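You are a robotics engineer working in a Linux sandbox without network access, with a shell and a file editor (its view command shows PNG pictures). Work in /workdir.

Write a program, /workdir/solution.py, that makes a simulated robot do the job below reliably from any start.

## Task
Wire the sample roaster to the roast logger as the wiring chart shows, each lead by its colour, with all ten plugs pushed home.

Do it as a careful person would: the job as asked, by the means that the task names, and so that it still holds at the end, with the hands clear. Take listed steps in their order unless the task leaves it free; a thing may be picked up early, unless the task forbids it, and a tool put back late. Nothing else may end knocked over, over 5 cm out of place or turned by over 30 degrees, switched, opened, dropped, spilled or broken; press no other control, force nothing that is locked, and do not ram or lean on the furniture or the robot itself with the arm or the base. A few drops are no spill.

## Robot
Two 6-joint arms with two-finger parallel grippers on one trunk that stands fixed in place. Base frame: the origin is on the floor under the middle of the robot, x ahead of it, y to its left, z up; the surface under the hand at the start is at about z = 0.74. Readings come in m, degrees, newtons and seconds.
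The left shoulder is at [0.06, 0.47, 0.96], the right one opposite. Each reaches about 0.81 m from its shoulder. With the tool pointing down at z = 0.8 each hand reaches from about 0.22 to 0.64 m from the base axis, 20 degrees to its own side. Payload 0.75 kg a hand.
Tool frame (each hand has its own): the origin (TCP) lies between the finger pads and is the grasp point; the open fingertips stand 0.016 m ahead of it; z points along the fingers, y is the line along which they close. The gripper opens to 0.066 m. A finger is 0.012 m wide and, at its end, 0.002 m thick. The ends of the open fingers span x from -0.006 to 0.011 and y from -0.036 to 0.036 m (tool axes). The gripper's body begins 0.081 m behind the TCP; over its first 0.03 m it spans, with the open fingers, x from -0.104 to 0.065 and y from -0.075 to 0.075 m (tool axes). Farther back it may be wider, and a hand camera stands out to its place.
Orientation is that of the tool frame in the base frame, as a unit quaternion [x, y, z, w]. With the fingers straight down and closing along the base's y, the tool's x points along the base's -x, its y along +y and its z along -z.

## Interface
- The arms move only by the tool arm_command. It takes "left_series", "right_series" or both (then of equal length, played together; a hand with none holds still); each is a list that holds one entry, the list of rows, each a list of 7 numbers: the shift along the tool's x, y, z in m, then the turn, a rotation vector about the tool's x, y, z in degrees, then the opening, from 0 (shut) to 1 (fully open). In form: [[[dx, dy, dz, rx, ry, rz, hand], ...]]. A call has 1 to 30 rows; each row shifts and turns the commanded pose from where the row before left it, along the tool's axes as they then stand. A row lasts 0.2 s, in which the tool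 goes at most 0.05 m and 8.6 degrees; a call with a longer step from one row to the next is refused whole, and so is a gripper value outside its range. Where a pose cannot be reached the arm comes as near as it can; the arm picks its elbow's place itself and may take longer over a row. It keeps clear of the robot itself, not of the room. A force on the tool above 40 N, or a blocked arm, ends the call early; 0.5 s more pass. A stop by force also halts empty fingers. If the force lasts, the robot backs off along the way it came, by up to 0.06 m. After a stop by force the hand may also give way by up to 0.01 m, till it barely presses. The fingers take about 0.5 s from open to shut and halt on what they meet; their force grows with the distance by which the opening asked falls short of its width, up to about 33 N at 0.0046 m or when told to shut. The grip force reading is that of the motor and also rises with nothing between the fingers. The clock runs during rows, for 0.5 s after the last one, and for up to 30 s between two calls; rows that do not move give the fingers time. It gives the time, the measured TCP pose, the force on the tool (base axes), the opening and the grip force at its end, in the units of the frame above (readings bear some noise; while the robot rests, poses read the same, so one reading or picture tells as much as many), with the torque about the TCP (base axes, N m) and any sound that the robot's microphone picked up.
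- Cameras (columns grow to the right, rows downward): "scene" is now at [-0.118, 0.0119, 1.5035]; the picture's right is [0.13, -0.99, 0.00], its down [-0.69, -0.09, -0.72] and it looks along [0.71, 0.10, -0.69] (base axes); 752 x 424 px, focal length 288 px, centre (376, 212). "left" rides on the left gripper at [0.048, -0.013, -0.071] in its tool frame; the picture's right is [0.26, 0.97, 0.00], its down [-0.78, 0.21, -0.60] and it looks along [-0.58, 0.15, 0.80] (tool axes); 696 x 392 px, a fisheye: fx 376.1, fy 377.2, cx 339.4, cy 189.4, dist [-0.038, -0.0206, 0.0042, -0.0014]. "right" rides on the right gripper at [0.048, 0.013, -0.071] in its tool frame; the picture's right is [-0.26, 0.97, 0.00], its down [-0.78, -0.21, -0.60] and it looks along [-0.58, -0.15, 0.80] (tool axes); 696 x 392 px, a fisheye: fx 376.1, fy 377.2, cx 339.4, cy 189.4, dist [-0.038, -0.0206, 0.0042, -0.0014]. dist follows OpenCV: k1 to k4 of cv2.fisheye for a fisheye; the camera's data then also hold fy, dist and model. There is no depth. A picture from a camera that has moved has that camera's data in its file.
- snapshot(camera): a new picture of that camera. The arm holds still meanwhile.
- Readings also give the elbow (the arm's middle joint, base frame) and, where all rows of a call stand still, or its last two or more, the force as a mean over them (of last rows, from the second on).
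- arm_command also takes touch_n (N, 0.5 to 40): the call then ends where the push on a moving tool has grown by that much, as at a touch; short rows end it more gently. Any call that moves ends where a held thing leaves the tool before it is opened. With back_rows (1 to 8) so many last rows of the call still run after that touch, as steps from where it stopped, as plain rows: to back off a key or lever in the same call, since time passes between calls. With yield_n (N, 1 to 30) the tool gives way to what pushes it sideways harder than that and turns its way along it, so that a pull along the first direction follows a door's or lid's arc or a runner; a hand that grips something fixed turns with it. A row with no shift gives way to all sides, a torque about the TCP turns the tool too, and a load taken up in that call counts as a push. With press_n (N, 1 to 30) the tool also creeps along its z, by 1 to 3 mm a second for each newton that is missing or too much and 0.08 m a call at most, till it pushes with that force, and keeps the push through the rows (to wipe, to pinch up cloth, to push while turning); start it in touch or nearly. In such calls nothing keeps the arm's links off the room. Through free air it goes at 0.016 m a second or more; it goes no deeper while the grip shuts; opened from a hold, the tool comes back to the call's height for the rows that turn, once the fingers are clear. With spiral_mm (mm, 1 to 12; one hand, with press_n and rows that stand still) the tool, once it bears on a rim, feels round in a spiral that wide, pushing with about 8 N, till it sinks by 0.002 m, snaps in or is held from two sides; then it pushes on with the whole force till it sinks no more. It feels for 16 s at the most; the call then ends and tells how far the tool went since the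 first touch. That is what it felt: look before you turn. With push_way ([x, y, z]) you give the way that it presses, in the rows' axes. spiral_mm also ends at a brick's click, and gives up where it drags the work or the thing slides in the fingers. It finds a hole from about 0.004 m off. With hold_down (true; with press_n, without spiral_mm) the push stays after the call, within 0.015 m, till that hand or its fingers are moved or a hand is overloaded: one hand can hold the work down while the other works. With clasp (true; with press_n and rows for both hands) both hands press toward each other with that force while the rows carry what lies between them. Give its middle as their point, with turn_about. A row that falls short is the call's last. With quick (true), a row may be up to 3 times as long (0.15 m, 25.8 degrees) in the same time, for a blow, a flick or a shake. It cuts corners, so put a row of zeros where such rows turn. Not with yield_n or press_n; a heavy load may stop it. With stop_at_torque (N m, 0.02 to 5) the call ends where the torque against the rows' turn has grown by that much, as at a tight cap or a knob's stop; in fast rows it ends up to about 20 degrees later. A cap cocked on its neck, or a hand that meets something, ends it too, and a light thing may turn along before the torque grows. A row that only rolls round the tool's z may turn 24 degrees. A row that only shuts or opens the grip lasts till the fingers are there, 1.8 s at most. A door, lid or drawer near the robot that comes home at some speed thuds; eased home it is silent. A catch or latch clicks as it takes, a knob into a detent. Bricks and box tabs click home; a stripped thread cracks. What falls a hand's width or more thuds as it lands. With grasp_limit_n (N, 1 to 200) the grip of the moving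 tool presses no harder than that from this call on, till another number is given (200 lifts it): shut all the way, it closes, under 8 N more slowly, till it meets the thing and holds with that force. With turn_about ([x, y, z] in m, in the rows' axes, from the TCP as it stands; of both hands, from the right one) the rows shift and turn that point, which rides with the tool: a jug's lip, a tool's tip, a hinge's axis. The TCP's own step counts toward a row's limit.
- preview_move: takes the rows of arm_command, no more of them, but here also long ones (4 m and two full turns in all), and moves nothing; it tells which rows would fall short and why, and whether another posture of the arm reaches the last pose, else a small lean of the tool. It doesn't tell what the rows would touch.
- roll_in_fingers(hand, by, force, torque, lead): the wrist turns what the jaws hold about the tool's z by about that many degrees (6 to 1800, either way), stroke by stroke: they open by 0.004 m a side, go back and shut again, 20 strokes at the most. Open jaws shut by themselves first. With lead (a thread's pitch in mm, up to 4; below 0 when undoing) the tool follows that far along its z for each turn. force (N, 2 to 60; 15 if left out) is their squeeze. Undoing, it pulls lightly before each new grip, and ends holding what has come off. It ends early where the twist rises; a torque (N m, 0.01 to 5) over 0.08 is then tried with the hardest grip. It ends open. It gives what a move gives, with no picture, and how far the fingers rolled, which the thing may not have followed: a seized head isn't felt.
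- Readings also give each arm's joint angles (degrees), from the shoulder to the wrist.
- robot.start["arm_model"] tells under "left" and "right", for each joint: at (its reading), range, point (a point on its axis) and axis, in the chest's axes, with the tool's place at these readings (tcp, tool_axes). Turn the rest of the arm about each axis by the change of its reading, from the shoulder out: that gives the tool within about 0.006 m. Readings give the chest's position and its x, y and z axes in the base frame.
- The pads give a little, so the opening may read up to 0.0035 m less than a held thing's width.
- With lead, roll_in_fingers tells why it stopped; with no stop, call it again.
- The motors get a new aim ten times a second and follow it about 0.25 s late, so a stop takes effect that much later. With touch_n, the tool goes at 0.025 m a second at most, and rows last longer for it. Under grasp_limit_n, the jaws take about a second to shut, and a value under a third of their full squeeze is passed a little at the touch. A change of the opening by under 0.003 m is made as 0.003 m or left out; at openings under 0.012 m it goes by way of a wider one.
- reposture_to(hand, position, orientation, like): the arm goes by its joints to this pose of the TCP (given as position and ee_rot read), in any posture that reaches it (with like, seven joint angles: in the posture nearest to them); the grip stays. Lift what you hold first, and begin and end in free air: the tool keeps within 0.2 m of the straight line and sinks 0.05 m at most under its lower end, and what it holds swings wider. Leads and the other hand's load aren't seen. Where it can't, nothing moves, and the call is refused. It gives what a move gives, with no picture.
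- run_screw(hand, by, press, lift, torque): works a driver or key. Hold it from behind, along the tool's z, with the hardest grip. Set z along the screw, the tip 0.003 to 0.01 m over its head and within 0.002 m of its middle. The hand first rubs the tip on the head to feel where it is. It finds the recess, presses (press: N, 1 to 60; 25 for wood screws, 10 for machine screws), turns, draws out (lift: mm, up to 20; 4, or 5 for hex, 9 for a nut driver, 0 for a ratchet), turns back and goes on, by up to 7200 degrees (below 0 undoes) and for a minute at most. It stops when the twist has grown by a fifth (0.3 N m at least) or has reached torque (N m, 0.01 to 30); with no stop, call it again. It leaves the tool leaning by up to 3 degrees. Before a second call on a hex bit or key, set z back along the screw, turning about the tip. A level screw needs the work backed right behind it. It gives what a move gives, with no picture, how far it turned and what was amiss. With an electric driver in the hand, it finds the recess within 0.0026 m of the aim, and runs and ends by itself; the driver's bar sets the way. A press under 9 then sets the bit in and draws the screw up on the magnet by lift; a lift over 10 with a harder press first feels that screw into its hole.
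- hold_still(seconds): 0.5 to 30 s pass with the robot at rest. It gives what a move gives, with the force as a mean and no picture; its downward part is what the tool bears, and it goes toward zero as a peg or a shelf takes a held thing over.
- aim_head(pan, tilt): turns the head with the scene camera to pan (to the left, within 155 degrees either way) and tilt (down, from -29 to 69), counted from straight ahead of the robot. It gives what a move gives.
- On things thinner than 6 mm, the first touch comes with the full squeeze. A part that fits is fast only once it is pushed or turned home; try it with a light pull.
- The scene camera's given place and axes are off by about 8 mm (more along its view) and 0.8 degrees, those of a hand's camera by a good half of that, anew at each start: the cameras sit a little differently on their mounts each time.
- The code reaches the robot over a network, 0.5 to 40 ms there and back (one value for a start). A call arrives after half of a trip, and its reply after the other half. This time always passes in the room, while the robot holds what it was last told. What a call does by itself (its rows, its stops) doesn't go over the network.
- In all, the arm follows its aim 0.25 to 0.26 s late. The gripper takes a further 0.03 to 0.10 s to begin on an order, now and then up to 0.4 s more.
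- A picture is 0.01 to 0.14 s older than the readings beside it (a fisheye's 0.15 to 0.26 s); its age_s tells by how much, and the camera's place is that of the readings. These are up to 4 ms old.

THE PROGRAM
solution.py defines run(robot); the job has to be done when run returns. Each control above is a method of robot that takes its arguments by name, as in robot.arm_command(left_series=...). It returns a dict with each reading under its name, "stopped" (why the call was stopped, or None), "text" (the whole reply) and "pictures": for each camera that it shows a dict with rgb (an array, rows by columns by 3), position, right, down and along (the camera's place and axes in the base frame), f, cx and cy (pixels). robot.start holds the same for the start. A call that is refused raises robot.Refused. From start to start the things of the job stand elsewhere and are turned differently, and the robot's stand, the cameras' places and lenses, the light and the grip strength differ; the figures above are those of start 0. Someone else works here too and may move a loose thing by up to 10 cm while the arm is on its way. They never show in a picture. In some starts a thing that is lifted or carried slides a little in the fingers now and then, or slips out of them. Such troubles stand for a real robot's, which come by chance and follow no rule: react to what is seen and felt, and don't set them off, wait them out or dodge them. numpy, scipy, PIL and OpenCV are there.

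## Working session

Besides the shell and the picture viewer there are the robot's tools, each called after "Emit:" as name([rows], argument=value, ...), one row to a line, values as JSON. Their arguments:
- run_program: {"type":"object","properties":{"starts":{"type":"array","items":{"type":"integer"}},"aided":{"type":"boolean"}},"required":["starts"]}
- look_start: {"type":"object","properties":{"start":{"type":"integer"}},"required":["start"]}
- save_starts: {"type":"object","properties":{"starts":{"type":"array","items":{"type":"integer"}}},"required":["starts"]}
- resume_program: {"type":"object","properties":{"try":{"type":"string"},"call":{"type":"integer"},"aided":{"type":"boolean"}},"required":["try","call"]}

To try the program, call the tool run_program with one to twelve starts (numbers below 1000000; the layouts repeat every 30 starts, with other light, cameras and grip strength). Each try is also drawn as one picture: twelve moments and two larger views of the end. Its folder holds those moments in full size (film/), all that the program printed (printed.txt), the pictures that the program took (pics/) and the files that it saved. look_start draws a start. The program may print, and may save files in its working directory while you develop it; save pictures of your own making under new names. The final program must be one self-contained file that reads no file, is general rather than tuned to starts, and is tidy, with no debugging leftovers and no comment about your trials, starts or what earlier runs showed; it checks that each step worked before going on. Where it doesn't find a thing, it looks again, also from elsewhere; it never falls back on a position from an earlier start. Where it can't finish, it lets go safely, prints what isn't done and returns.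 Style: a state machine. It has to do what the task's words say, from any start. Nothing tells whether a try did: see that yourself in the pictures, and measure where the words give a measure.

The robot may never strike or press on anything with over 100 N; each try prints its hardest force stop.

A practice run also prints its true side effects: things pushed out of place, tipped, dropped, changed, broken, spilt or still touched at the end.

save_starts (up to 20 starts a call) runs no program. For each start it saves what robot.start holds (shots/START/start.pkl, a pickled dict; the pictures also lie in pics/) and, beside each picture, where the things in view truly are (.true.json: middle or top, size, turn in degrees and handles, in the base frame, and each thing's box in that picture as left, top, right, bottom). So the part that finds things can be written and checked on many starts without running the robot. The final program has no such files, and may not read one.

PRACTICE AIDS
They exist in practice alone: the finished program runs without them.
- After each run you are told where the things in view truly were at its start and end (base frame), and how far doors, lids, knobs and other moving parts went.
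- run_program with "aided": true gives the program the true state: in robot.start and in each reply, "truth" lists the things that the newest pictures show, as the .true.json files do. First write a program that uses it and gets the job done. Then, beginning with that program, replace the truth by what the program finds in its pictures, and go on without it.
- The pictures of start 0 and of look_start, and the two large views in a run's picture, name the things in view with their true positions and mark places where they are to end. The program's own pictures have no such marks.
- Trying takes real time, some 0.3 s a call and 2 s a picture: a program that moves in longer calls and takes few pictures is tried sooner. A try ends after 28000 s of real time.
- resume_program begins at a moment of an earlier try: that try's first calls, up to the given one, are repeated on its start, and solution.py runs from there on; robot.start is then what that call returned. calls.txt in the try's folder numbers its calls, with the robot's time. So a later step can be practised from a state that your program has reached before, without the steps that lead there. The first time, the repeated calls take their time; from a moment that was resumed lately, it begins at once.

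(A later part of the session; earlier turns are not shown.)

```bash
cd /workdir && cat src/p1_base.py src/p2_arm.py
```

```text
"""Wire the sample roaster to the roast logger as the wiring chart shows."""

import functools
import itertools
from dataclasses import dataclass, field

import cv2
import numpy as np
from scipy import ndimage
from scipy.optimize import least_squares, linear_sum_assignment
from scipy.spatial.transform import Rotation

MM = 1e-3
DEG = np.pi / 180
UP = np.array([0.0, 0.0, 1.0])
TABLE_Z = 0.74


# ---------------------------------------------------------------- geometry

def turn(vector):
    """Rotation matrix of a rotation vector in radians."""
    return cv2.Rodrigues(np.array(vector, float))[0]


def turn_vector(matrix):
    return Rotation.from_matrix(matrix).as_rotvec()


def unit(v):
    return v / np.maximum(np.linalg.norm(v, axis=-1, keepdims=True), 1e-12)


def orthonormal(matrix):
    u, _, vt = np.linalg.svd(matrix)
    return u @ vt


def wrap(angle):
    return (angle + np.pi) % (2 * np.pi) - np.pi


class Pose:
    """A rigid frame: axes R (columns) and origin p."""

    def __init__(self, R=None, p=(0, 0, 0)):
        self.R = np.eye(3) if R is None else R
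        self.p = np.array(p, float)

    def __matmul__(self, other):
        return Pose(self.R @ other.R, self(other.p))

    def __call__(self, points):
        return np.asarray(points) @ self.R.T + self.p

    def inv(self):
        return Pose(self.R.T, -self.R.T @ self.p)

    def shifted(self, shift):
        return Pose(self.R, self.p + shift)

    def toward(self, other, part):
        return Pose(turn(part * turn_vector(other.R @ self.R.T)) @ self.R, self.p + part * (other.p - self.p))

    def gap(self, other):
        """Distance and angle to another pose."""
        return np.linalg.norm(other.p - self.p), np.linalg.norm(turn_vector(other.R @ self.R.T))

    @property
    def yaw(self):
        return np.arctan2(self.R[1, 0], self.R[0, 0])


def level(p, yaw=0.0):
    return Pose(turn(UP * yaw), p)


def hand_axes(yaw, tilt, lean=0.0):
    """Fingers down, swung forward by tilt along the heading yaw and leant about that heading."""
    return turn(UP * yaw) @ turn([lean, 0, 0]) @ turn([0, -tilt, 0]) @ np.diag([-1.0, 1.0, -1.0])


def sample(image, pixels, outside=0.0):
    pixels = pixels.astype(np.float32)
    return cv2.remap(image, pixels[..., 0], pixels[..., 1], cv2.INTER_LINEAR,
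                     borderMode=cv2.BORDER_CONSTANT, borderValue=(outside,) * 4)


class Picture:
    """A camera picture with its lens model and the camera's stated pose."""

    def __init__(self, data):
        self.rgb = np.asarray(data["rgb"], np.float32)
        self.pose = Pose(orthonormal(np.array([data["right"], data["down"], data["along"]], float).T),
                         data["position"])
        self.focal = np.array([data["f"], data.get("fy", data["f"])])
        self.centre = np.array([data["cx"], data["cy"]])
        self.dist = data.get("dist")

    def _stretch(self, angle):
        k, a = self.dist, angle * angle
        return 1 + a * (k[0] + a * (k[1] + a * (k[2] + a * k[3])))

    def pixels(self, points):
        """Pixels of points given in the camera's frame."""
        if self.dist is None:
            return points[..., :2] / points[..., 2:] * self.focal + self.centre
        radius = np.maximum(np.linalg.norm(points[..., :2], axis=-1, keepdims=True), 1e-12)
        angle = np.arctan2(radius, points[..., 2:])
        return points[..., :2] / radius * angle * self._stretch(np.minimum(angle, 1.3)) * self.focal + self.centre

    def project(self, eye, points):
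        return self.pixels((np.asarray(points) - eye.p) @ eye.R)

    def rays(self, pixels):
        flat = (np.asarray(pixels, float) - self.centre) / self.focal
        if self.dist is None:
            return unit(np.concatenate([flat, np.ones_like(flat[..., :1])], -1))
        angle = radius = np.linalg.norm(flat, axis=-1, keepdims=True)
        for _ in range(8):
            angle = radius / self._stretch(np.minimum(angle, 1.3))
        return np.concatenate([unit(flat) * np.sin(angle), np.cos(angle)], -1)

    def on_level(self, eye, pixels, height):
        rays = self.rays(pixels) @ eye.R.T
        return eye.p + rays * (height - eye.p[2]) / rays[..., 2:]

    def holds(self, pixels, margin=2):
        size = np.array(self.rgb.shape[1::-1])
        return np.all((pixels > margin) & (pixels < size - 1 - margin), axis=-1)


# ---------------------------------------------------------------- arms

JOINTS = [0, 1, 3, 4, 5, 6]
DEAD_BAND = np.array([0.15, 0.85, 0.45, 0.25, 0.28, 0.22]) * DEG
STIFFNESS = np.array([2.3, 2.3, 2.3, 0.8, 0.8, 0.8]) / DEG
FULL_OPENING = 0.066
PADS = Pose(p=[2.9 * MM, 0, 1.6 * MM])  # the hand's frame, on the fingers' middle line, in the tool's


class Trouble(Exception):
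    """A step did not come off."""


class Chain:
    """Kinematics of one arm, as its motors read it."""

    def __init__(self, model, chest):
        self.at = np.radians(model["at"])[JOINTS]
        self.limits = np.radians(model["range"])[JOINTS]
        self.points = chest(np.array(model["point"])[JOINTS])
        self.axes = unit(np.array(model["axis"])[JOINTS]) @ chest.R.T
        self.tcp = chest @ Pose(orthonormal(np.array(model["tool_axes"]).T), model["tcp"])

    def _links(self, q):
        R, p, axes, points = np.eye(3), np.zeros(3), [], []
        for axis, point, angle in zip(self.axes, self.points, q - self.at):
            axes.append(R @ axis)
            points.append(R @ point + p)
            R = R @ turn(axis * angle)
            p = points[-1] - R @ point
        return Pose(R, p) @ self.tcp, np.array(axes), np.array(points)

    def forward(self, q):
        return self._links(q)[0]

    def jacobian(self, q):
        pose, axes, points = self._links(q)
        return pose, np.vstack([np.cross(axes, pose.p - points).T, axes.T])

    def inverse(self, goal, q):
        """Joint angles near q for a pose, or None."""
        for _ in range(30):
            pose, J = self.jacobian(q)
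            error = np.r_[goal.p - pose.p, turn_vector(goal.R @ pose.R.T)]
            if np.abs(error).max() < 2e-5:
                return q
            step = np.linalg.solve(J.T @ J + 1e-6 * np.eye(6), J.T @ error)
            q = q + step * min(1, 0.4 / np.abs(step).max())
        return None

    def posture(self, goal):
        """Joint angles for a pose with the elbow up and the wrist bent downward, or None."""
        wrist = goal(self.tcp.inv()(self.points[4]))
        reach = wrist - self.points[0]
        q = np.array([np.arctan2(reach[1], reach[0]) * self.axes[0, 2], 0.3, 1.5, 0, 0, 0])
        for _ in range(12):
            pose, axes, points = self._links(q)
            if np.linalg.norm(wrist - points[4]) < 1e-4:
                frame = np.array([axes[3], axes[4], np.cross(axes[3], axes[4])]).T
                q[3:] = Rotation.from_matrix(frame.T @ goal.R @ pose.R.T @ frame).as_euler("XYX")
                return self.inverse(goal, q * [1, 1, 1, 1, 1, np.sign(axes[3] @ axes[5])])
            q[:3] += np.clip(np.linalg.solve(np.cross(axes[:3], points[4] - points[:3]).T, wrist - points[4]), -0.5, 0.5)
        return None


class Arm:
    """Moves the true fingers: corrects the joints' zero errors and takes up their friction."""

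    def __init__(self, robot, side):
        self.robot, self.side = robot, side
        self.sign = 1 if side == "left" else -1
        start = robot.start
        self.chain = Chain(start["arm_model"][side], Pose(np.array(start["chest axes"]).T, start["chest position"]))
        self.opening, self.held, self.snapped = FULL_OPENING, None, False
        self.read(start)
        self.aim = self.q.copy()
        self.slack = np.zeros(6)
        self.zero = np.zeros(6)
        self.stated_mount = self.chain.forward(self.q).inv() @ Picture(start["pictures"][side]).pose
        self.mount = self.stated_mount
        self.light = None

    def read(self, reply):
        self.reply = reply
        rough = np.radians(reply[self.side + "_joint angles"])[JOINTS]
        pose = Pose(Rotation.from_quat(reply[self.side + "_ee_rot"]).as_matrix(), reply[self.side + "_position"])
        fine = self.chain.inverse(pose, rough)
        self.q = fine if fine is not None and np.abs(fine - rough).max() < DEG else rough
        self.width = reply[self.side + "_grip_width"]
        self.force = np.array(reply[self.side + "_wrist_force"])
        self.snapped |= "snap" in reply["text"].partition("heard:")[2]

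    def eye(self, q=None):
        return self.chain.forward((self.q if q is None else q) + self.zero) @ self.mount

    def hand(self, q=None):
        return self.chain.forward((self.q if q is None else q) + self.zero) @ PADS

    @property
    def eye_in_hand(self):
        return PADS.inv() @ self.mount

    def solve(self, hand, near=None):
        """Motor angles that put the fingers at a pose, or None."""
        goal = hand @ PADS.inv()
        q = self.chain.posture(goal) if near is None else self.chain.inverse(goal, near + self.zero)
        return None if q is None or self.leeway(q - self.zero) < 0 else q - self.zero

    def leeway(self, q):
        """How far a posture is from the joints' limits, a stretched elbow and a straight wrist."""
        if q is None:
            return -np.inf
        limits = self.chain.limits
        return min(np.min(q - limits[:, 0]) - 2 * DEG, np.min(limits[:, 1] - q) - 2 * DEG,
                   (q[2] - 24 * DEG) / 2, (q[4] - 8 * DEG) / 2)

    def plan(self, poses, start=None, step=0.03):
        """Joint path along straight lines through the poses, or None."""
        q = self.q if start is None else start
        here, path = self.hand(q), []
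        for goal in poses:
            distance, angle = here.gap(goal)
            count = int(max(1, np.ceil(distance / step), np.ceil(angle / (7 * DEG))))
            for k in range(1, count + 1):
                nxt = self.solve(here.toward(goal, k / count), q)
                if nxt is None or np.abs(nxt - q).max() > 30 * DEG:
                    return None
                q = nxt
                path.append(q)
            here = goal
        return path

    def sweep(self, start, end, step):
        """Joint path that turns the joints evenly from one posture to another."""
        count = int(max(self.hand(start).gap(self.hand(end))[0] / step, np.abs(end - start).max() / (7 * DEG))) + 1
        return list(np.linspace(start, end, count + 1)[1:])

    def _rows(self, aims):
        rows, here = [], self.chain.forward(self.aim)
        for aim in aims:
            goal = self.chain.forward(aim)
            distance, angle = here.gap(goal)
            count = int(max(1, np.ceil(distance / 0.048), np.ceil(angle / (8.4 * DEG))))
            for nxt in [here.toward(goal, k / count) for k in range(1, count + 1)]:
                step = here.inv() @ nxt
                rows.append([*step.p, *turn_vector(step.R) / DEG])
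                here = nxt
        return rows

    def send(self, rows, **options):
        grip = self.opening / FULL_OPENING
        rows = [[float(v) for v in row] + [grip] for row in rows]
        for k in range(0, len(rows), 30):
            self.read(self.robot.arm_command(**{self.side + "_series": [rows[k:k + 30]]}, **options))
            if self.reply["stopped"]:
                break
        return self.reply["stopped"]

    def command(self, aims, rest=1, **options):
        """Give the motors these aims in turn; returns why the call was stopped, if it was."""
        before, lead = self.q, self.aim - self.slack
        stopped = self.send(self._rows(aims) + [np.zeros(6)] * rest, **options)
        self.aim = aims[-1]
        self.slack = np.clip(self.aim - lead - (self.q - before), -DEAD_BAND, DEAD_BAND)
        if stopped or "short by" in self.reply["text"]:
            self.resync()
        return stopped

    def resync(self):
        self.aim, self.slack = self.q.copy(), np.zeros(6)

    def follow(self, path, **options):
        """Run along a joint path, leading each joint by its friction."""
        bias, slack, last, aims = self.aim - self.slack - self.q, self.slack, self.q, []
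        for q in path:
            moves = np.abs(q - last) > 0.07 * DEG
            slack = np.where(moves, np.sign(q - last) * DEAD_BAND, slack)
            last = np.where(moves, q, last)
            aims.append(last + slack + bias)
        return self.command(aims, **options)

    def run(self, path, rest=1):
        if path is None:
            raise Trouble(f"the {self.side} arm has no way there")
        stopped = self.follow(path, rest=rest)
        if stopped:
            raise Trouble(f"the {self.side} arm was stopped: {stopped}")

    def go(self, *poses, step=0.03, rest=1):
        self.run(self.plan(poses, step=step), rest)

    def go_first(self, *poses, step=0.03, rest=2):
        """Go to the first of these poses that can be reached in a straight line."""
        self.run(next(filter(None, (self.plan([pose], step=step) for pose in poses)), None), rest)

    def nudge(self, point, shift, twist=(0, 0, 0), force=(0, 0, 0)):
        """A small step about a point, with more force there; returns why it was stopped, if it was."""
        pose, J = self.chain.jacobian(self.q + self.zero)
        lever = point - pose.p
        step = np.linalg.solve(J, np.r_[shift - np.cross(twist, lever), twist])
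        return self.command([self.aim + step + J.T @ np.r_[force, np.cross(lever, force)] / STIFFNESS])

    def creep(self, goal, tip, end, step, touch, lag=2.5 * MM):
        """Move a frame in the hand along the x axis of a goal frame, steering it on to that line.

        Even steps one way keep the joints sliding, which holds the line best. Ends at x = end, at a stop
        or where, beyond x = touch, the hand falls behind; returns the tip's frame in the goal's.
        """
        behind, off = 0.0, goal.inv() @ self.hand() @ tip
        for _ in range(int(1.3 * (end - off.p[0]) / step) + 6):
            if off.p[0] > end - 0.4 * step or behind > (lag if off.p[0] > touch else 8 * MM):
                break
            twist = turn_vector(off.R) * -0.4 * (off.p[0] < min(end - 2 * step, touch) - 3 * step)
            if self.nudge(goal(off.p), goal.R @ [step, *(-0.55 * off.p[1:])], goal.R @ twist):
                return goal.inv() @ self.hand() @ tip
            before, off = off, goal.inv() @ self.hand() @ tip
            behind = max(0.0, behind + 0.8 * step - (off.p[0] - before.p[0]))
        return off

    def relax(self):
        """Take the push off the fingers."""
        self.command([self.q], rest=2)
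        self.resync()

    def set_opening(self, opening, rest=4):
        self.opening = opening
        return self.send([np.zeros(6)] * rest)

    def look(self):
        return Picture(self.robot.snapshot(camera=self.side)["pictures"][self.side])
```

```bash
cd /workdir && cat src/p3_sight.py src/p4_things.py
```

```text
# ---------------------------------------------------------------- colours and outlines

# Colours as multiples of the bench's grey, and the hues (degrees) that count as them.
SHADES = {"yellow": (2.3, 2.0, 0.85), "green": (0.77, 1.55, 1.03), "red": (2.0, 0.78, 0.72),
          "blue": (0.75, 1.2, 2.0), "white": (2.2, 2.2, 2.2), "roaster": (0.32, 0.63, 0.57)}
HUES = {"red": (-35, 24), "yellow": (28, 95), "green": (100, 178), "blue": (188, 265), "roaster": (140, 200)}


def chroma(rgb):
    return rgb @ np.array([1, np.exp(2j * np.pi / 3), np.exp(-2j * np.pi / 3)], np.complex64)


class Light:
    """The bench's grey at some of its points in a picture, and the multiple of it at which the camera burns out."""

    def __init__(self, picture, eye, points):
        pixels = picture.project(eye, points).reshape(1, -1, 2)
        self.grey = np.median(sample(picture.rgb, pixels)[picture.holds(pixels)], axis=0) + 1
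        brightest = np.percentile(cv2.blur(picture.rgb, (3, 3)).max(-1), 99.9)
        self.ceiling = max(min(brightest, 250) / self.grey.max(), 1.25)

    def tint(self, rgb, colour):
        """How strongly pixels show a colour: about 1 at full, 0 on the bench."""
        balanced, shade = np.minimum(rgb / self.grey, self.ceiling), np.minimum(SHADES[colour], self.ceiling)
        seen, pale = chroma(balanced), balanced.min(-1) - 1
        if colour == "white":
            shown = (pale - np.maximum(np.abs(seen) - 0.35, 0)) / (shade[0] - 1)
        else:
            low, high = np.radians(HUES[colour])
            inside = (high - low) / 2 - np.abs(wrap(np.angle(seen) - (low + high) / 2))
            strength = np.maximum(np.abs(seen) - (0.3 * np.maximum(pale, 0) if colour == "blue" else 0), 0)
            shown = strength / abs(chroma(shade)) * np.clip(inside / (12 * DEG), 0, 1)
        return shown.astype(np.float32)


def rounded_box(half, radius):
    quarter = np.linspace(0, np.pi / 2, 4)
    corner = np.array([[np.sin(a), np.cos(a) * np.cos(b), np.cos(a) * np.sin(b)] for a in quarter for b in quarter])
    corner = np.array(half) - radius + radius * corner
    return np.concatenate([corner * signs for signs in itertools.product((-1, 1), repeat=3)])


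def rod(*rings):
    """A round body along x, given by (x, radius) pairs."""
    angles = np.arange(36) * np.pi / 18
    return np.array([[x, radius * np.cos(a), radius * np.sin(a)] for x, radius in rings for a in angles])


def hull(pixels):
    return cv2.convexHull(pixels.astype(np.float32))


def depth_inside(polygon, pixels):
    return np.array([cv2.pointPolygonTest(polygon, (float(u), float(v)), True) for u, v in pixels])


def outline(picture, eye, body, spacing=2.5):
    """Points of a convex body on its outline in the picture, with the outward normals there."""
    pixels = picture.project(eye, body)
    order = cv2.convexHull(pixels.astype(np.float32), returnPoints=False)[:, 0]
    order = np.r_[order, order[0]]
    sides = np.diff(pixels[order], axis=0)
    run = np.r_[0, np.cumsum(np.linalg.norm(sides, axis=1))]
    at = np.arange(0, run[-1], max(spacing, run[-1] / 200))
    points = np.stack([np.interp(at, run, column) for column in body[order].T], 1)
    normals = unit(sides[np.searchsorted(run, at, "right") - 1] @ [[0, -1], [1, 0]])
    outward = np.sum(normals * (picture.project(eye, points) - pixels.mean(0)), 1)
    return points, normals * np.sign(outward)[:, None]


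def falling_edges(field, pixels, normals, reach):
    """Along each normal: the offset and the size of the field's steepest fall."""
    steps = np.arange(-reach - 2, reach + 2.1, 0.5)
    values = sample(field, pixels[:, None] + steps[:, None] * normals[:, None], np.nan)
    fall = np.nan_to_num(values[:, :-4] - values[:, 4:], nan=-1.0)
    fall = ndimage.gaussian_filter1d(fall, 1.0, axis=1)
    best = np.clip((fall * (1 - 0.3 * (steps[2:-2] / reach) ** 2)).argmax(1), 1, fall.shape[1] - 2)
    before, peak, after = (fall[np.arange(len(best)), best + k] for k in (-1, 0, 1))
    fine = np.clip(0.5 * (before - after) / np.minimum(before - 2 * peak + after, -1e-6), -1, 1)
    return steps[best + 2] + 0.5 * fine, peak


def fit_outline(picture, field, bodies, eye_of, spread, reaches, covers=(), least=0.08):
    """Fit the view of convex bodies to a field that is high inside them.

    eye_of(x) is the camera's pose in the bodies' frame, spread the prior spread of x, covers the
    outlines of whatever hides them. Returns x and the share of the outline that was found.
    """
    x, share = np.zeros(len(spread)), 0.0
    for reach in reaches:
        eye, parts = eye_of(x), []
        hulls = [hull(picture.project(eye, body)) for body in bodies]
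        for k, body in enumerate(bodies):
            points, normals = outline(picture, eye, body)
            pixels = picture.project(eye, points)
            free = picture.holds(pixels, 4)
            for polygon in [*covers, *hulls[:k], *hulls[k + 1:]]:
                free &= depth_inside(polygon, pixels + normals) < -1.5
            parts.append((points[free], pixels[free], normals[free]))
        points, pixels, normals = map(np.concatenate, zip(*parts))
        if len(points) < 12:
            return x, 0.0
        offsets, falls = falling_edges(field, pixels, normals, reach)
        weights = np.clip(falls / least - 0.5, 0, 1)
        found = pixels + offsets[:, None] * normals
        scale = max(reach / 4, 0.6)

        def misses(x):
            return np.sum((picture.project(eye_of(x), points) - found) * normals, 1)

        for _ in range(4):
            miss = misses(x)
            J = np.stack([(misses(x + 1e-5 * step) - miss) / 1e-5 for step in np.eye(len(x))], 1)
            w = weights / (1 + (miss / scale) ** 2) / (3 * scale) ** 2
            x = x - np.linalg.solve(J.T @ (J * w[:, None]) + np.diag(spread ** -2.0), J.T @ (w * miss) + x / spread ** 2)
        share = np.mean((weights > 0.5) & (np.abs(misses(x)) < 1.2))
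    return x, share
# ---------------------------------------------------------------- the things of the job

DEVICES = ("roaster", "logger")
COLOURS = ("yellow", "green", "white", "blue", "red")
PIN_LENGTH = {"yellow": 14 * MM, "green": 14 * MM, "white": 14 * MM, "blue": 10 * MM, "red": 10 * MM}

# A device's frame is at its middle socket with x into the face; a plug's is in its body with x along the pin.
SOCKET_Z = TABLE_Z + 42.5 * MM
SOCKET_PLACES = np.array([[0, y * MM, 0] for y in (100, 50, 0, -50, -100)])
DISC_RADIUS = 9 * MM
FACE_HALF_WIDTH = 132.5 * MM
PLUG_Z = TABLE_Z + 7 * MM
PLUG_NOSE = 14 * MM
PLUG_WIDTH = 14 * MM
PLUG = [rounded_box([PLUG_NOSE, 7 * MM, 7 * MM], 2.9 * MM), rod((-PLUG_NOSE, 4.05 * MM), (-24.5 * MM, 2.7 * MM))]
CORD_STUB = rod((-24 * MM, 2.1 * MM), (-42 * MM, 2.1 * MM))
FINGER_END = np.array([[5.6, 0, 16.3], [-5.6, 0, 16.3], [12.5, 4, -40], [-12.5, 1, -40], [16.5, 25, -40],
                       [-16.5, 25, -40]]) * MM
AHEAD_OF_PLUG = 38 * MM * np.array([[np.cos(a), np.sin(a), 0] for a in np.arange(-45, 46, 3) * DEG])


def grid(xs, ys, zs):
    return np.squeeze(np.stack(np.meshgrid(xs, ys, zs, indexing="ij"), -1))


def finger_covers(arm, picture):
    """The outlines of the fingers in their own camera's picture, the one on the camera's side first."""
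    corners = FINGER_END + [0, arm.width / 2 + 0.3 * MM, 0]
    edges = np.concatenate([np.linspace(a, b, 8) for a, b in itertools.combinations(corners, 2)])
    return [hull(picture.project(arm.eye_in_hand, edges * [1, side, 1])) for side in (-arm.sign, arm.sign)]


def open_bench(picture, eye, points, room, covers=()):
    """Which points on the bench a camera sees past the devices and the covers."""
    mask = np.ones(picture.rgb.shape[:2], np.uint8)
    for cover in covers:
        cv2.fillConvexPoly(mask, np.round(cover).astype(np.int32), 0)
    free = sample(mask, picture.project(eye, points)) > 0
    for height in np.arange(0, 0.09, 0.02):
        above = points + (eye.p - points) * height / (eye.p[2] - points[..., 2:])
        for frame in room.frames.values():
            local = frame.inv()(above)
            free &= (local[..., 0] < 0) | (np.abs(local[..., 1]) > FACE_HALF_WIDTH + 4 * MM)
    return free


def peaks(score, apart, least):
    """Indices of the local maxima above least, the highest first."""
    tops = np.argwhere((score == cv2.dilate(score, np.ones((apart, apart), np.uint8))) & (score > least))
    kept = []
    for top in sorted(map(tuple, tops), key=lambda top: -score[top]):
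        if all(np.hypot(*np.subtract(top, other)) > apart / 2 for other in kept):
            kept.append(top)
    return kept


def face_tint(rgb, light, device):
    """1 where pixels have the colour of a device's front."""
    if device == "logger":
        return np.clip(2.5 * light.tint(rgb, "white"), 0, 1)
    return np.clip(2.5 * light.tint(rgb, device), 0, 1) * (rgb[..., 0] < 0.8 * light.grey[0])


def find_devices(picture):
    """Rough frames of the roaster and the logger, which stand side by side, from their fronts' feet; or None."""
    cell = 3 * MM
    points = grid(np.arange(0.3, 0.85, cell), np.arange(-0.7, 0.7, cell), TABLE_Z)
    top = sample(picture.rgb, picture.project(picture.pose, points))
    light = Light(picture, picture.pose, grid(np.arange(0.25, 0.5, 0.01), np.arange(-0.3, 0.3, 0.01), TABLE_Z))
    deep, wide, _ = np.moveaxis(grid(np.arange(-20, 21) * cell, np.abs(np.arange(-52, 53)) * cell, 0), -1, 0)
    inside = (wide < FACE_HALF_WIDTH) & (deep >= 0) & (deep < 50 * MM)
    before = (wide < FACE_HALF_WIDTH) & (deep < 0) & (deep > -40 * MM)
    beside = (wide > FACE_HALF_WIDTH) & (deep >= 0) & (deep < 25 * MM)
    kernel = inside / inside.sum() - 1.5 * before / before.sum() - 0.5 * beside / beside.sum()
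    places, allowed = {}, True
    for name in DEVICES:
        score = cv2.filter2D(face_tint(top, light, name), -1, kernel) * allowed
        if score.max() < 0.1:
            return None
        places[name] = np.r_[points.reshape(-1, 3)[score.argmax(), :2], SOCKET_Z]
        off = np.abs(points - places[name])
        allowed = (off[..., 0] < 0.06) & (off[..., 1] > 2 * FACE_HALF_WIDTH) & (off[..., 1] < 0.5)
    along = places["roaster"] - places["logger"]
    return {name: level(place, -np.arctan(along[0] / along[1])) for name, place in places.items()}


def plug_fields(picture, light, colour):
    """Fields that are high on a plug: its colour alone, then with the glare that may wash that out."""
    shown = light.tint(picture.rgb, colour)
    return [shown] if colour == "white" else [shown, shown + np.maximum(light.tint(picture.rgb, "white"), 0)]


def colour_of(picture, eye, light, plug, covers):
    """The colour of a plug, from its whole outline and from its back, on which no glare falls."""
    shown = dict.fromkeys(COLOURS, 0.0)
    for part, hidden in ((PLUG[0] * 0.9, []), (PLUG[0] * [0, 0.9, 0.9] - [PLUG_NOSE, 0, 0], [PLUG[1]])):
        mask = np.zeros(picture.rgb.shape[:2], np.uint8)
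        for k, polygon in enumerate([hull(picture.project(eye, plug(body))) for body in [part, *hidden]] + covers):
            cv2.fillConvexPoly(mask, np.round(polygon).astype(np.int32), int(k == 0))
        for colour in COLOURS:
            shown[colour] = max(shown[colour], light.tint(picture.rgb[mask > 0], colour).sum() / (mask.sum() + 5))
    shown["white"] = 0.19
    return max(shown, key=shown.get)


def spot_plugs(picture, eye, shown, points, free):
    """Plugs lying on the free part of a grid of points: (score, frame), the likeliest first."""
    cell = points[1, 0, 0] - points[0, 0, 0]
    top = np.clip(1.5 * sample(shown, picture.project(eye, points)), 0, 1)
    size = int(round(6 * MM / cell)) * 2 + 1
    reach, shift = int(45 * MM / cell), int(9 * MM / cell)
    padded, soft, found = np.pad(top, reach + shift, "edge"), cv2.blur(top, (3, 3)), []
    blobs = (cv2.blur(top, (size, size)) - cv2.blur(top, (4 * size, 4 * size))) * free
    for row, column in peaks(blobs, int(30 * MM / cell) | 1, 0.25)[:8]:
        window = padded[row:row + 2 * (reach + shift) + 1, column:column + 2 * (reach + shift) + 1]
        middle, fits = points[row, column], []
        for yaw in np.arange(0, 360, 5) * DEG:
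            frame, masks = level([*middle[:2], PLUG_Z], yaw), []
            for body in (*PLUG, CORD_STUB):
                rays = frame(body) - eye.p
                flat = eye.p + rays * (middle[2] - eye.p[2]) / rays[:, 2:] - middle
                corners = np.round(hull(flat[:, 1::-1] / cell + reach) * 16).astype(np.int32)
                masks.append(cv2.fillConvexPoly(np.zeros((2 * reach + 1,) * 2, np.uint8), corners, 1, shift=4) > 0)
            body, tail = masks[0], (masks[1] | masks[2]) & ~masks[0]
            rim = (cv2.dilate(body.astype(np.uint8), np.ones((size, size))) > 0) & ~body & ~tail
            kernel = 0.75 * body / body.sum() + 0.25 * tail / max(tail.sum(), 1) - rim / rim.sum()
            score = cv2.matchTemplate(window, kernel.astype(np.float32), cv2.TM_CCORR)
            frame = frame.shifted([*(np.array(np.unravel_index(score.argmax(), score.shape)) - shift) * cell, 0])
            ahead = sample(soft, (frame(AHEAD_OF_PLUG) - points[0, 0])[None, :, 1::-1] / cell)
            fits.append((float(score.max() - 0.3 * ahead.max()), frame))
        found.append(max(fits, key=lambda fit: fit[0]))
    return sorted(found, key=lambda item: -item[0])


def fit_plug(picture, eye, shown, guess, spread, covers, reaches):
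    """A plug's frame near a guess, and the share of its outline that was found."""
    def moved(x):
        return guess @ Pose(turn(x[3:]), x[:3])

    cord = hull(picture.project(eye, guess(rod((-23 * MM, 3.5 * MM), (-40 * MM, 5 * MM)))))
    x, share = fit_outline(picture, shown, PLUG, lambda x: moved(x).inv() @ eye,
                           np.array(spread) * [MM, MM, MM, DEG, DEG, DEG], reaches, [*covers, cord])
    return moved(x), share


def disc_field(picture, device):
    """High on a socket's disc, low on the front round it."""
    red = np.log(cv2.GaussianBlur(picture.rgb[..., 0], (0, 0), 0.6) + 12)
    return red if device == "roaster" else -red


def spot_discs(picture, eye, device):
    """Socket discs in the plane of a device's front; eye is in the device's frame."""
    points = grid(0, np.arange(-0.2, 0.2, MM), np.arange(-0.1, 0.1, MM))
    front = sample(disc_field(picture, device), picture.project(eye, points))
    score = np.zeros_like(front)
    for radius in DISC_RADIUS / MM * np.array([0.78, 0.88, 1, 1.13, 1.28]):
        steps = np.arange(-int(1.45 * radius), int(1.45 * radius) + 1)
        distance = np.hypot(steps[:, None], steps)
        ring = ((distance < steps[-1] + 0.3) & (distance > 0.45 * radius)).astype(np.float32)
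        disc = np.clip(radius - distance + 0.5, 0, 1)
        disc = (disc - np.average(disc, weights=ring)) * ring
        spread = cv2.filter2D(front ** 2, -1, ring) - cv2.filter2D(front, -1, ring) ** 2 / ring.sum()
        match = cv2.filter2D(front, -1, disc / np.linalg.norm(disc))
        score = np.maximum(score, match / np.sqrt(np.maximum(spread, 0) + ring.sum() * 0.03 ** 2))
    return [points[top] for top in peaks(score.astype(np.float32), 21, 0.7)]


def fit_disc(picture, eye, device, place, covers=(), reaches=(4, 3, 2), spread=3 * MM):
    """The pixel of a disc's middle near a place, and the share of its rim that was found."""
    ray = unit(place - eye.p)
    across = np.linalg.svd(ray[None])[2]

    def eye_of(x):
        return eye.shifted(-place - x @ across)

    x, share = fit_outline(picture, disc_field(picture, device), [rod((0, DISC_RADIUS))], eye_of,
                           np.array([0.2 * np.linalg.norm(place - eye.p), spread, spread]), reaches, covers)
    return picture.project(eye_of(x), np.zeros(3)), share


def whole_row(discs):
    """Five of the discs that stand evenly in a row, from left to right, or None."""
    for first, last in itertools.permutations(discs, 2):
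        if 0.15 < first[1] - last[1] < 0.28 and abs(first[2] - last[2]) < 0.06:
            gaps = np.linalg.norm(np.linspace(first, last, 5)[:, None] - np.array(discs), axis=-1)
            if gaps.min(1).max() < 9 * MM:
                return [discs[k] for k in gaps.argmin(1)]
    return None


def sight_sockets(picture, eye, device, doubt):
    """{index: pixel} of the sockets in view. With no bound for the eye's error, all five must show."""
    discs = spot_discs(picture, eye, device)
    if doubt is None:
        pairs = enumerate(whole_row(discs) or [])
    else:
        pairs = [(k, disc) for k, place in enumerate(SOCKET_PLACES) for disc in discs
                 if np.linalg.norm(disc - place) < doubt]
    fits = {k: fit_disc(picture, eye, device, disc) for k, disc in pairs}
    return {k: pixel for k, (pixel, share) in fits.items() if share > 0.7}


# ---------------------------------------------------------------- keeping clear

def mirrored(*points):
    return np.array([[x, y * a, z] for x, y, z in points for a in (-1, 1)]) * MM


HAND_BODY = np.concatenate([
    mirrored(*[(x, y, z) for x in (-20, 20) for y in (15, 35, 55, 76) for z in (-81, -105)]),
    mirrored((64, 28, -72), (64, 0, -72), (45, 28, -70), (64, 28, -100)),
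    mirrored(*[(x, y, z) for x, z in ((-75, -110), (-108, -104), (-108, -135), (-70, -150)) for y in (8, 25)]),
    mirrored(*[(x, 35, z) for x in (-35, 35) for z in (-130, -170, -215)])])
FINGER_BULK = mirrored(*[(side * np.interp(-z, (-16, 5, 28, 50), (6, 10, 15, 20)),
                          np.interp(-z, (-16, 5, 28, 50), (2, 11, 20, 27)), z)
                         for z in (16, 6, -5, -16, -28, -39, -50, -70) for side in (-1, 0, 1)])
HELD_BULK = np.array([[28, 0, 0], [14, 7, 0], [14, -7, 0], [0, 0, -7], [-24, 0, 0]]) * MM
BLOCKS = {"platform": [((-300, -620, 0), (182, 620, 834))],
          "roaster": [((0, -134, -42), (220, 134, 44)), ((28, -75, 44), (220, 95, 300)),
                      ((110, -134, 44), (220, 0, 300))],
          "logger": [((0, -134, -42), (115, 134, 44)), ((115, -165, -42), (220, 165, 330))],
          "plug": [((-42, -8, -8), (0, 8, 8))]}
# Turns of the waist, shoulder and elbow that take a hand up and back.
DETOURS = np.array([[0, 0, 0], [0, -3, 3], [0, -6, 12], [0, -12, 6], [0, -22, 22], [15, -12, 20], [-15, -12, 20]]) * DEG


@dataclass(eq=False)
class End:
    """One end of a lead and the socket that it belongs in."""
    colour: str
    device: str
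    socket: int
    seated: bool = False  # its pin is in the socket
    roll: float = 0.0
    snapped: bool = False  # it was heard to latch
    home: bool = False  # it was checked and found pushed home
    tries: int = 0

    def __str__(self):
        return f"the {self.colour} plug for socket {self.socket + 1} of the {self.device}"


@dataclass
class Room:
    """Where the devices stand and which plugs stick out of them."""
    frames: dict
    ends: list = field(default_factory=list)

    @property
    def middle(self):
        return np.mean([frame.p for frame in self.frames.values()], 0)

    def socket(self, end):
        return self.frames[end.device] @ Pose(p=SOCKET_PLACES[end.socket])

    def without(self, end):
        return Room(self.frames, [other for other in self.ends if other is not end])

    def seated_plugs(self):
        return [self.socket(end) @ Pose(p=[-PLUG_NOSE, 0, 0]) for end in self.ends if end.seated]

    def clearance(self, hand, opening, held=None):
        """The least distance from a hand and its plug to the devices, the seated plugs and the robot's platform."""
        fingers = FINGER_BULK + np.sign(FINGER_BULK) * [0, max(opening, PLUG_WIDTH) / 2, 0]
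        points = hand(np.concatenate([HAND_BODY, fingers] + ([] if held is None else [held(HELD_BULK)])))
        least = points[:len(HAND_BODY), 2].min() - TABLE_Z
        plugs = [("plug", self.socket(end)) for end in self.ends if end.seated]
        for name, frame in [("platform", Pose()), *self.frames.items(), *plugs]:
            local = frame.inv()(points)
            for low, high in np.array(BLOCKS[name]) * MM:
                outside = np.maximum(low - local, local - high)
                gaps = np.linalg.norm(np.maximum(outside, 0), axis=1) + np.minimum(outside.max(1), 0)
                least = min(least, gaps.min())
        return least


def route(arm, goal, room, step=0.04):
    """The shortest clear joint path to a pose, by way of up to two places higher up or farther back; or None."""
    def clearance(hand):
        return room.clearance(hand, arm.opening, arm.held)

    @functools.cache
    def leg(a, b):
        path = arm.sweep(postures[a], postures[b], step)
        return all(hand.p[2] > floor and clearance(hand) > keep for hand in map(arm.hand, path)) and path

    def length(way):
        return np.linalg.norm(np.diff(postures[list(way)], axis=0) * [3, 3, 3, 1, 1, 1], axis=1).sum() + 0.1 * len(way)

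    here, ends = arm.hand(), [arm.q, arm.solve(goal)]
    if ends[1] is None:
        return None
    keep = min(20 * MM, clearance(here) - 3 * MM, clearance(goal) - 3 * MM)
    floor = min(here.p[2], goal.p[2], TABLE_Z + 0.1) - 8 * MM
    vias = [np.r_[a[:3] + detour, b[3:]] for detour in DETOURS for a, b in itertools.product(ends, repeat=2)]
    postures = np.array(ends + [q for q in vias if arm.leeway(q) > 0])
    ways = [(0, *way, 1) for count in range(3) for way in itertools.permutations(range(2, len(postures)), count)]
    for way in sorted(ways, key=length):
        pairs = list(zip(way, way[1:]))
        if all(leg(*pair) for pair in sorted(pairs, key=min)):
            return [q for pair in pairs for q in leg(*pair)]
    return None


def travel(arm, goal, room, rest=2, step=0.04):
    arm.run(route(arm, goal, room, step), rest)


def viewpoint(arm, point, axes, distance, angle):
    """The hand's pose from which a point shows midway between the fingers, at an angle ahead of their direction.

    At less than about 22 degrees it shows clear of the fingertips.
    """
    eye = arm.eye_in_hand.p
    return Pose(axes, point - axes @ (eye + distance * np.array([-np.sin(angle), -eye[1] / 0.11, np.cos(angle)])))


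def look_at(arm, room, point, axes, distance=0.2, angle=19 * DEG):
    """A picture of a point from a hand camera, with the hand turned as near to these axes as it can be."""
    reach = point - arm.chain.points[0]
    easy = Pose(hand_axes(np.arctan2(reach[1], reach[0]), 15 * DEG))
    for farther, part in itertools.product((1, 1.25), (0, 0.25, 0.5, 0.75, 1)):
        hand = viewpoint(arm, point, Pose(axes).toward(easy, part).R, farther * distance, angle)
        if arm.leeway(arm.solve(hand)) > 2 * DEG and room.clearance(hand, arm.opening) > 10 * MM:
            path = route(arm, hand, room)
            if path:
                arm.run(path, rest=2)
                return arm.look()
    raise Trouble(f"the {arm.side} hand cannot look there")
```

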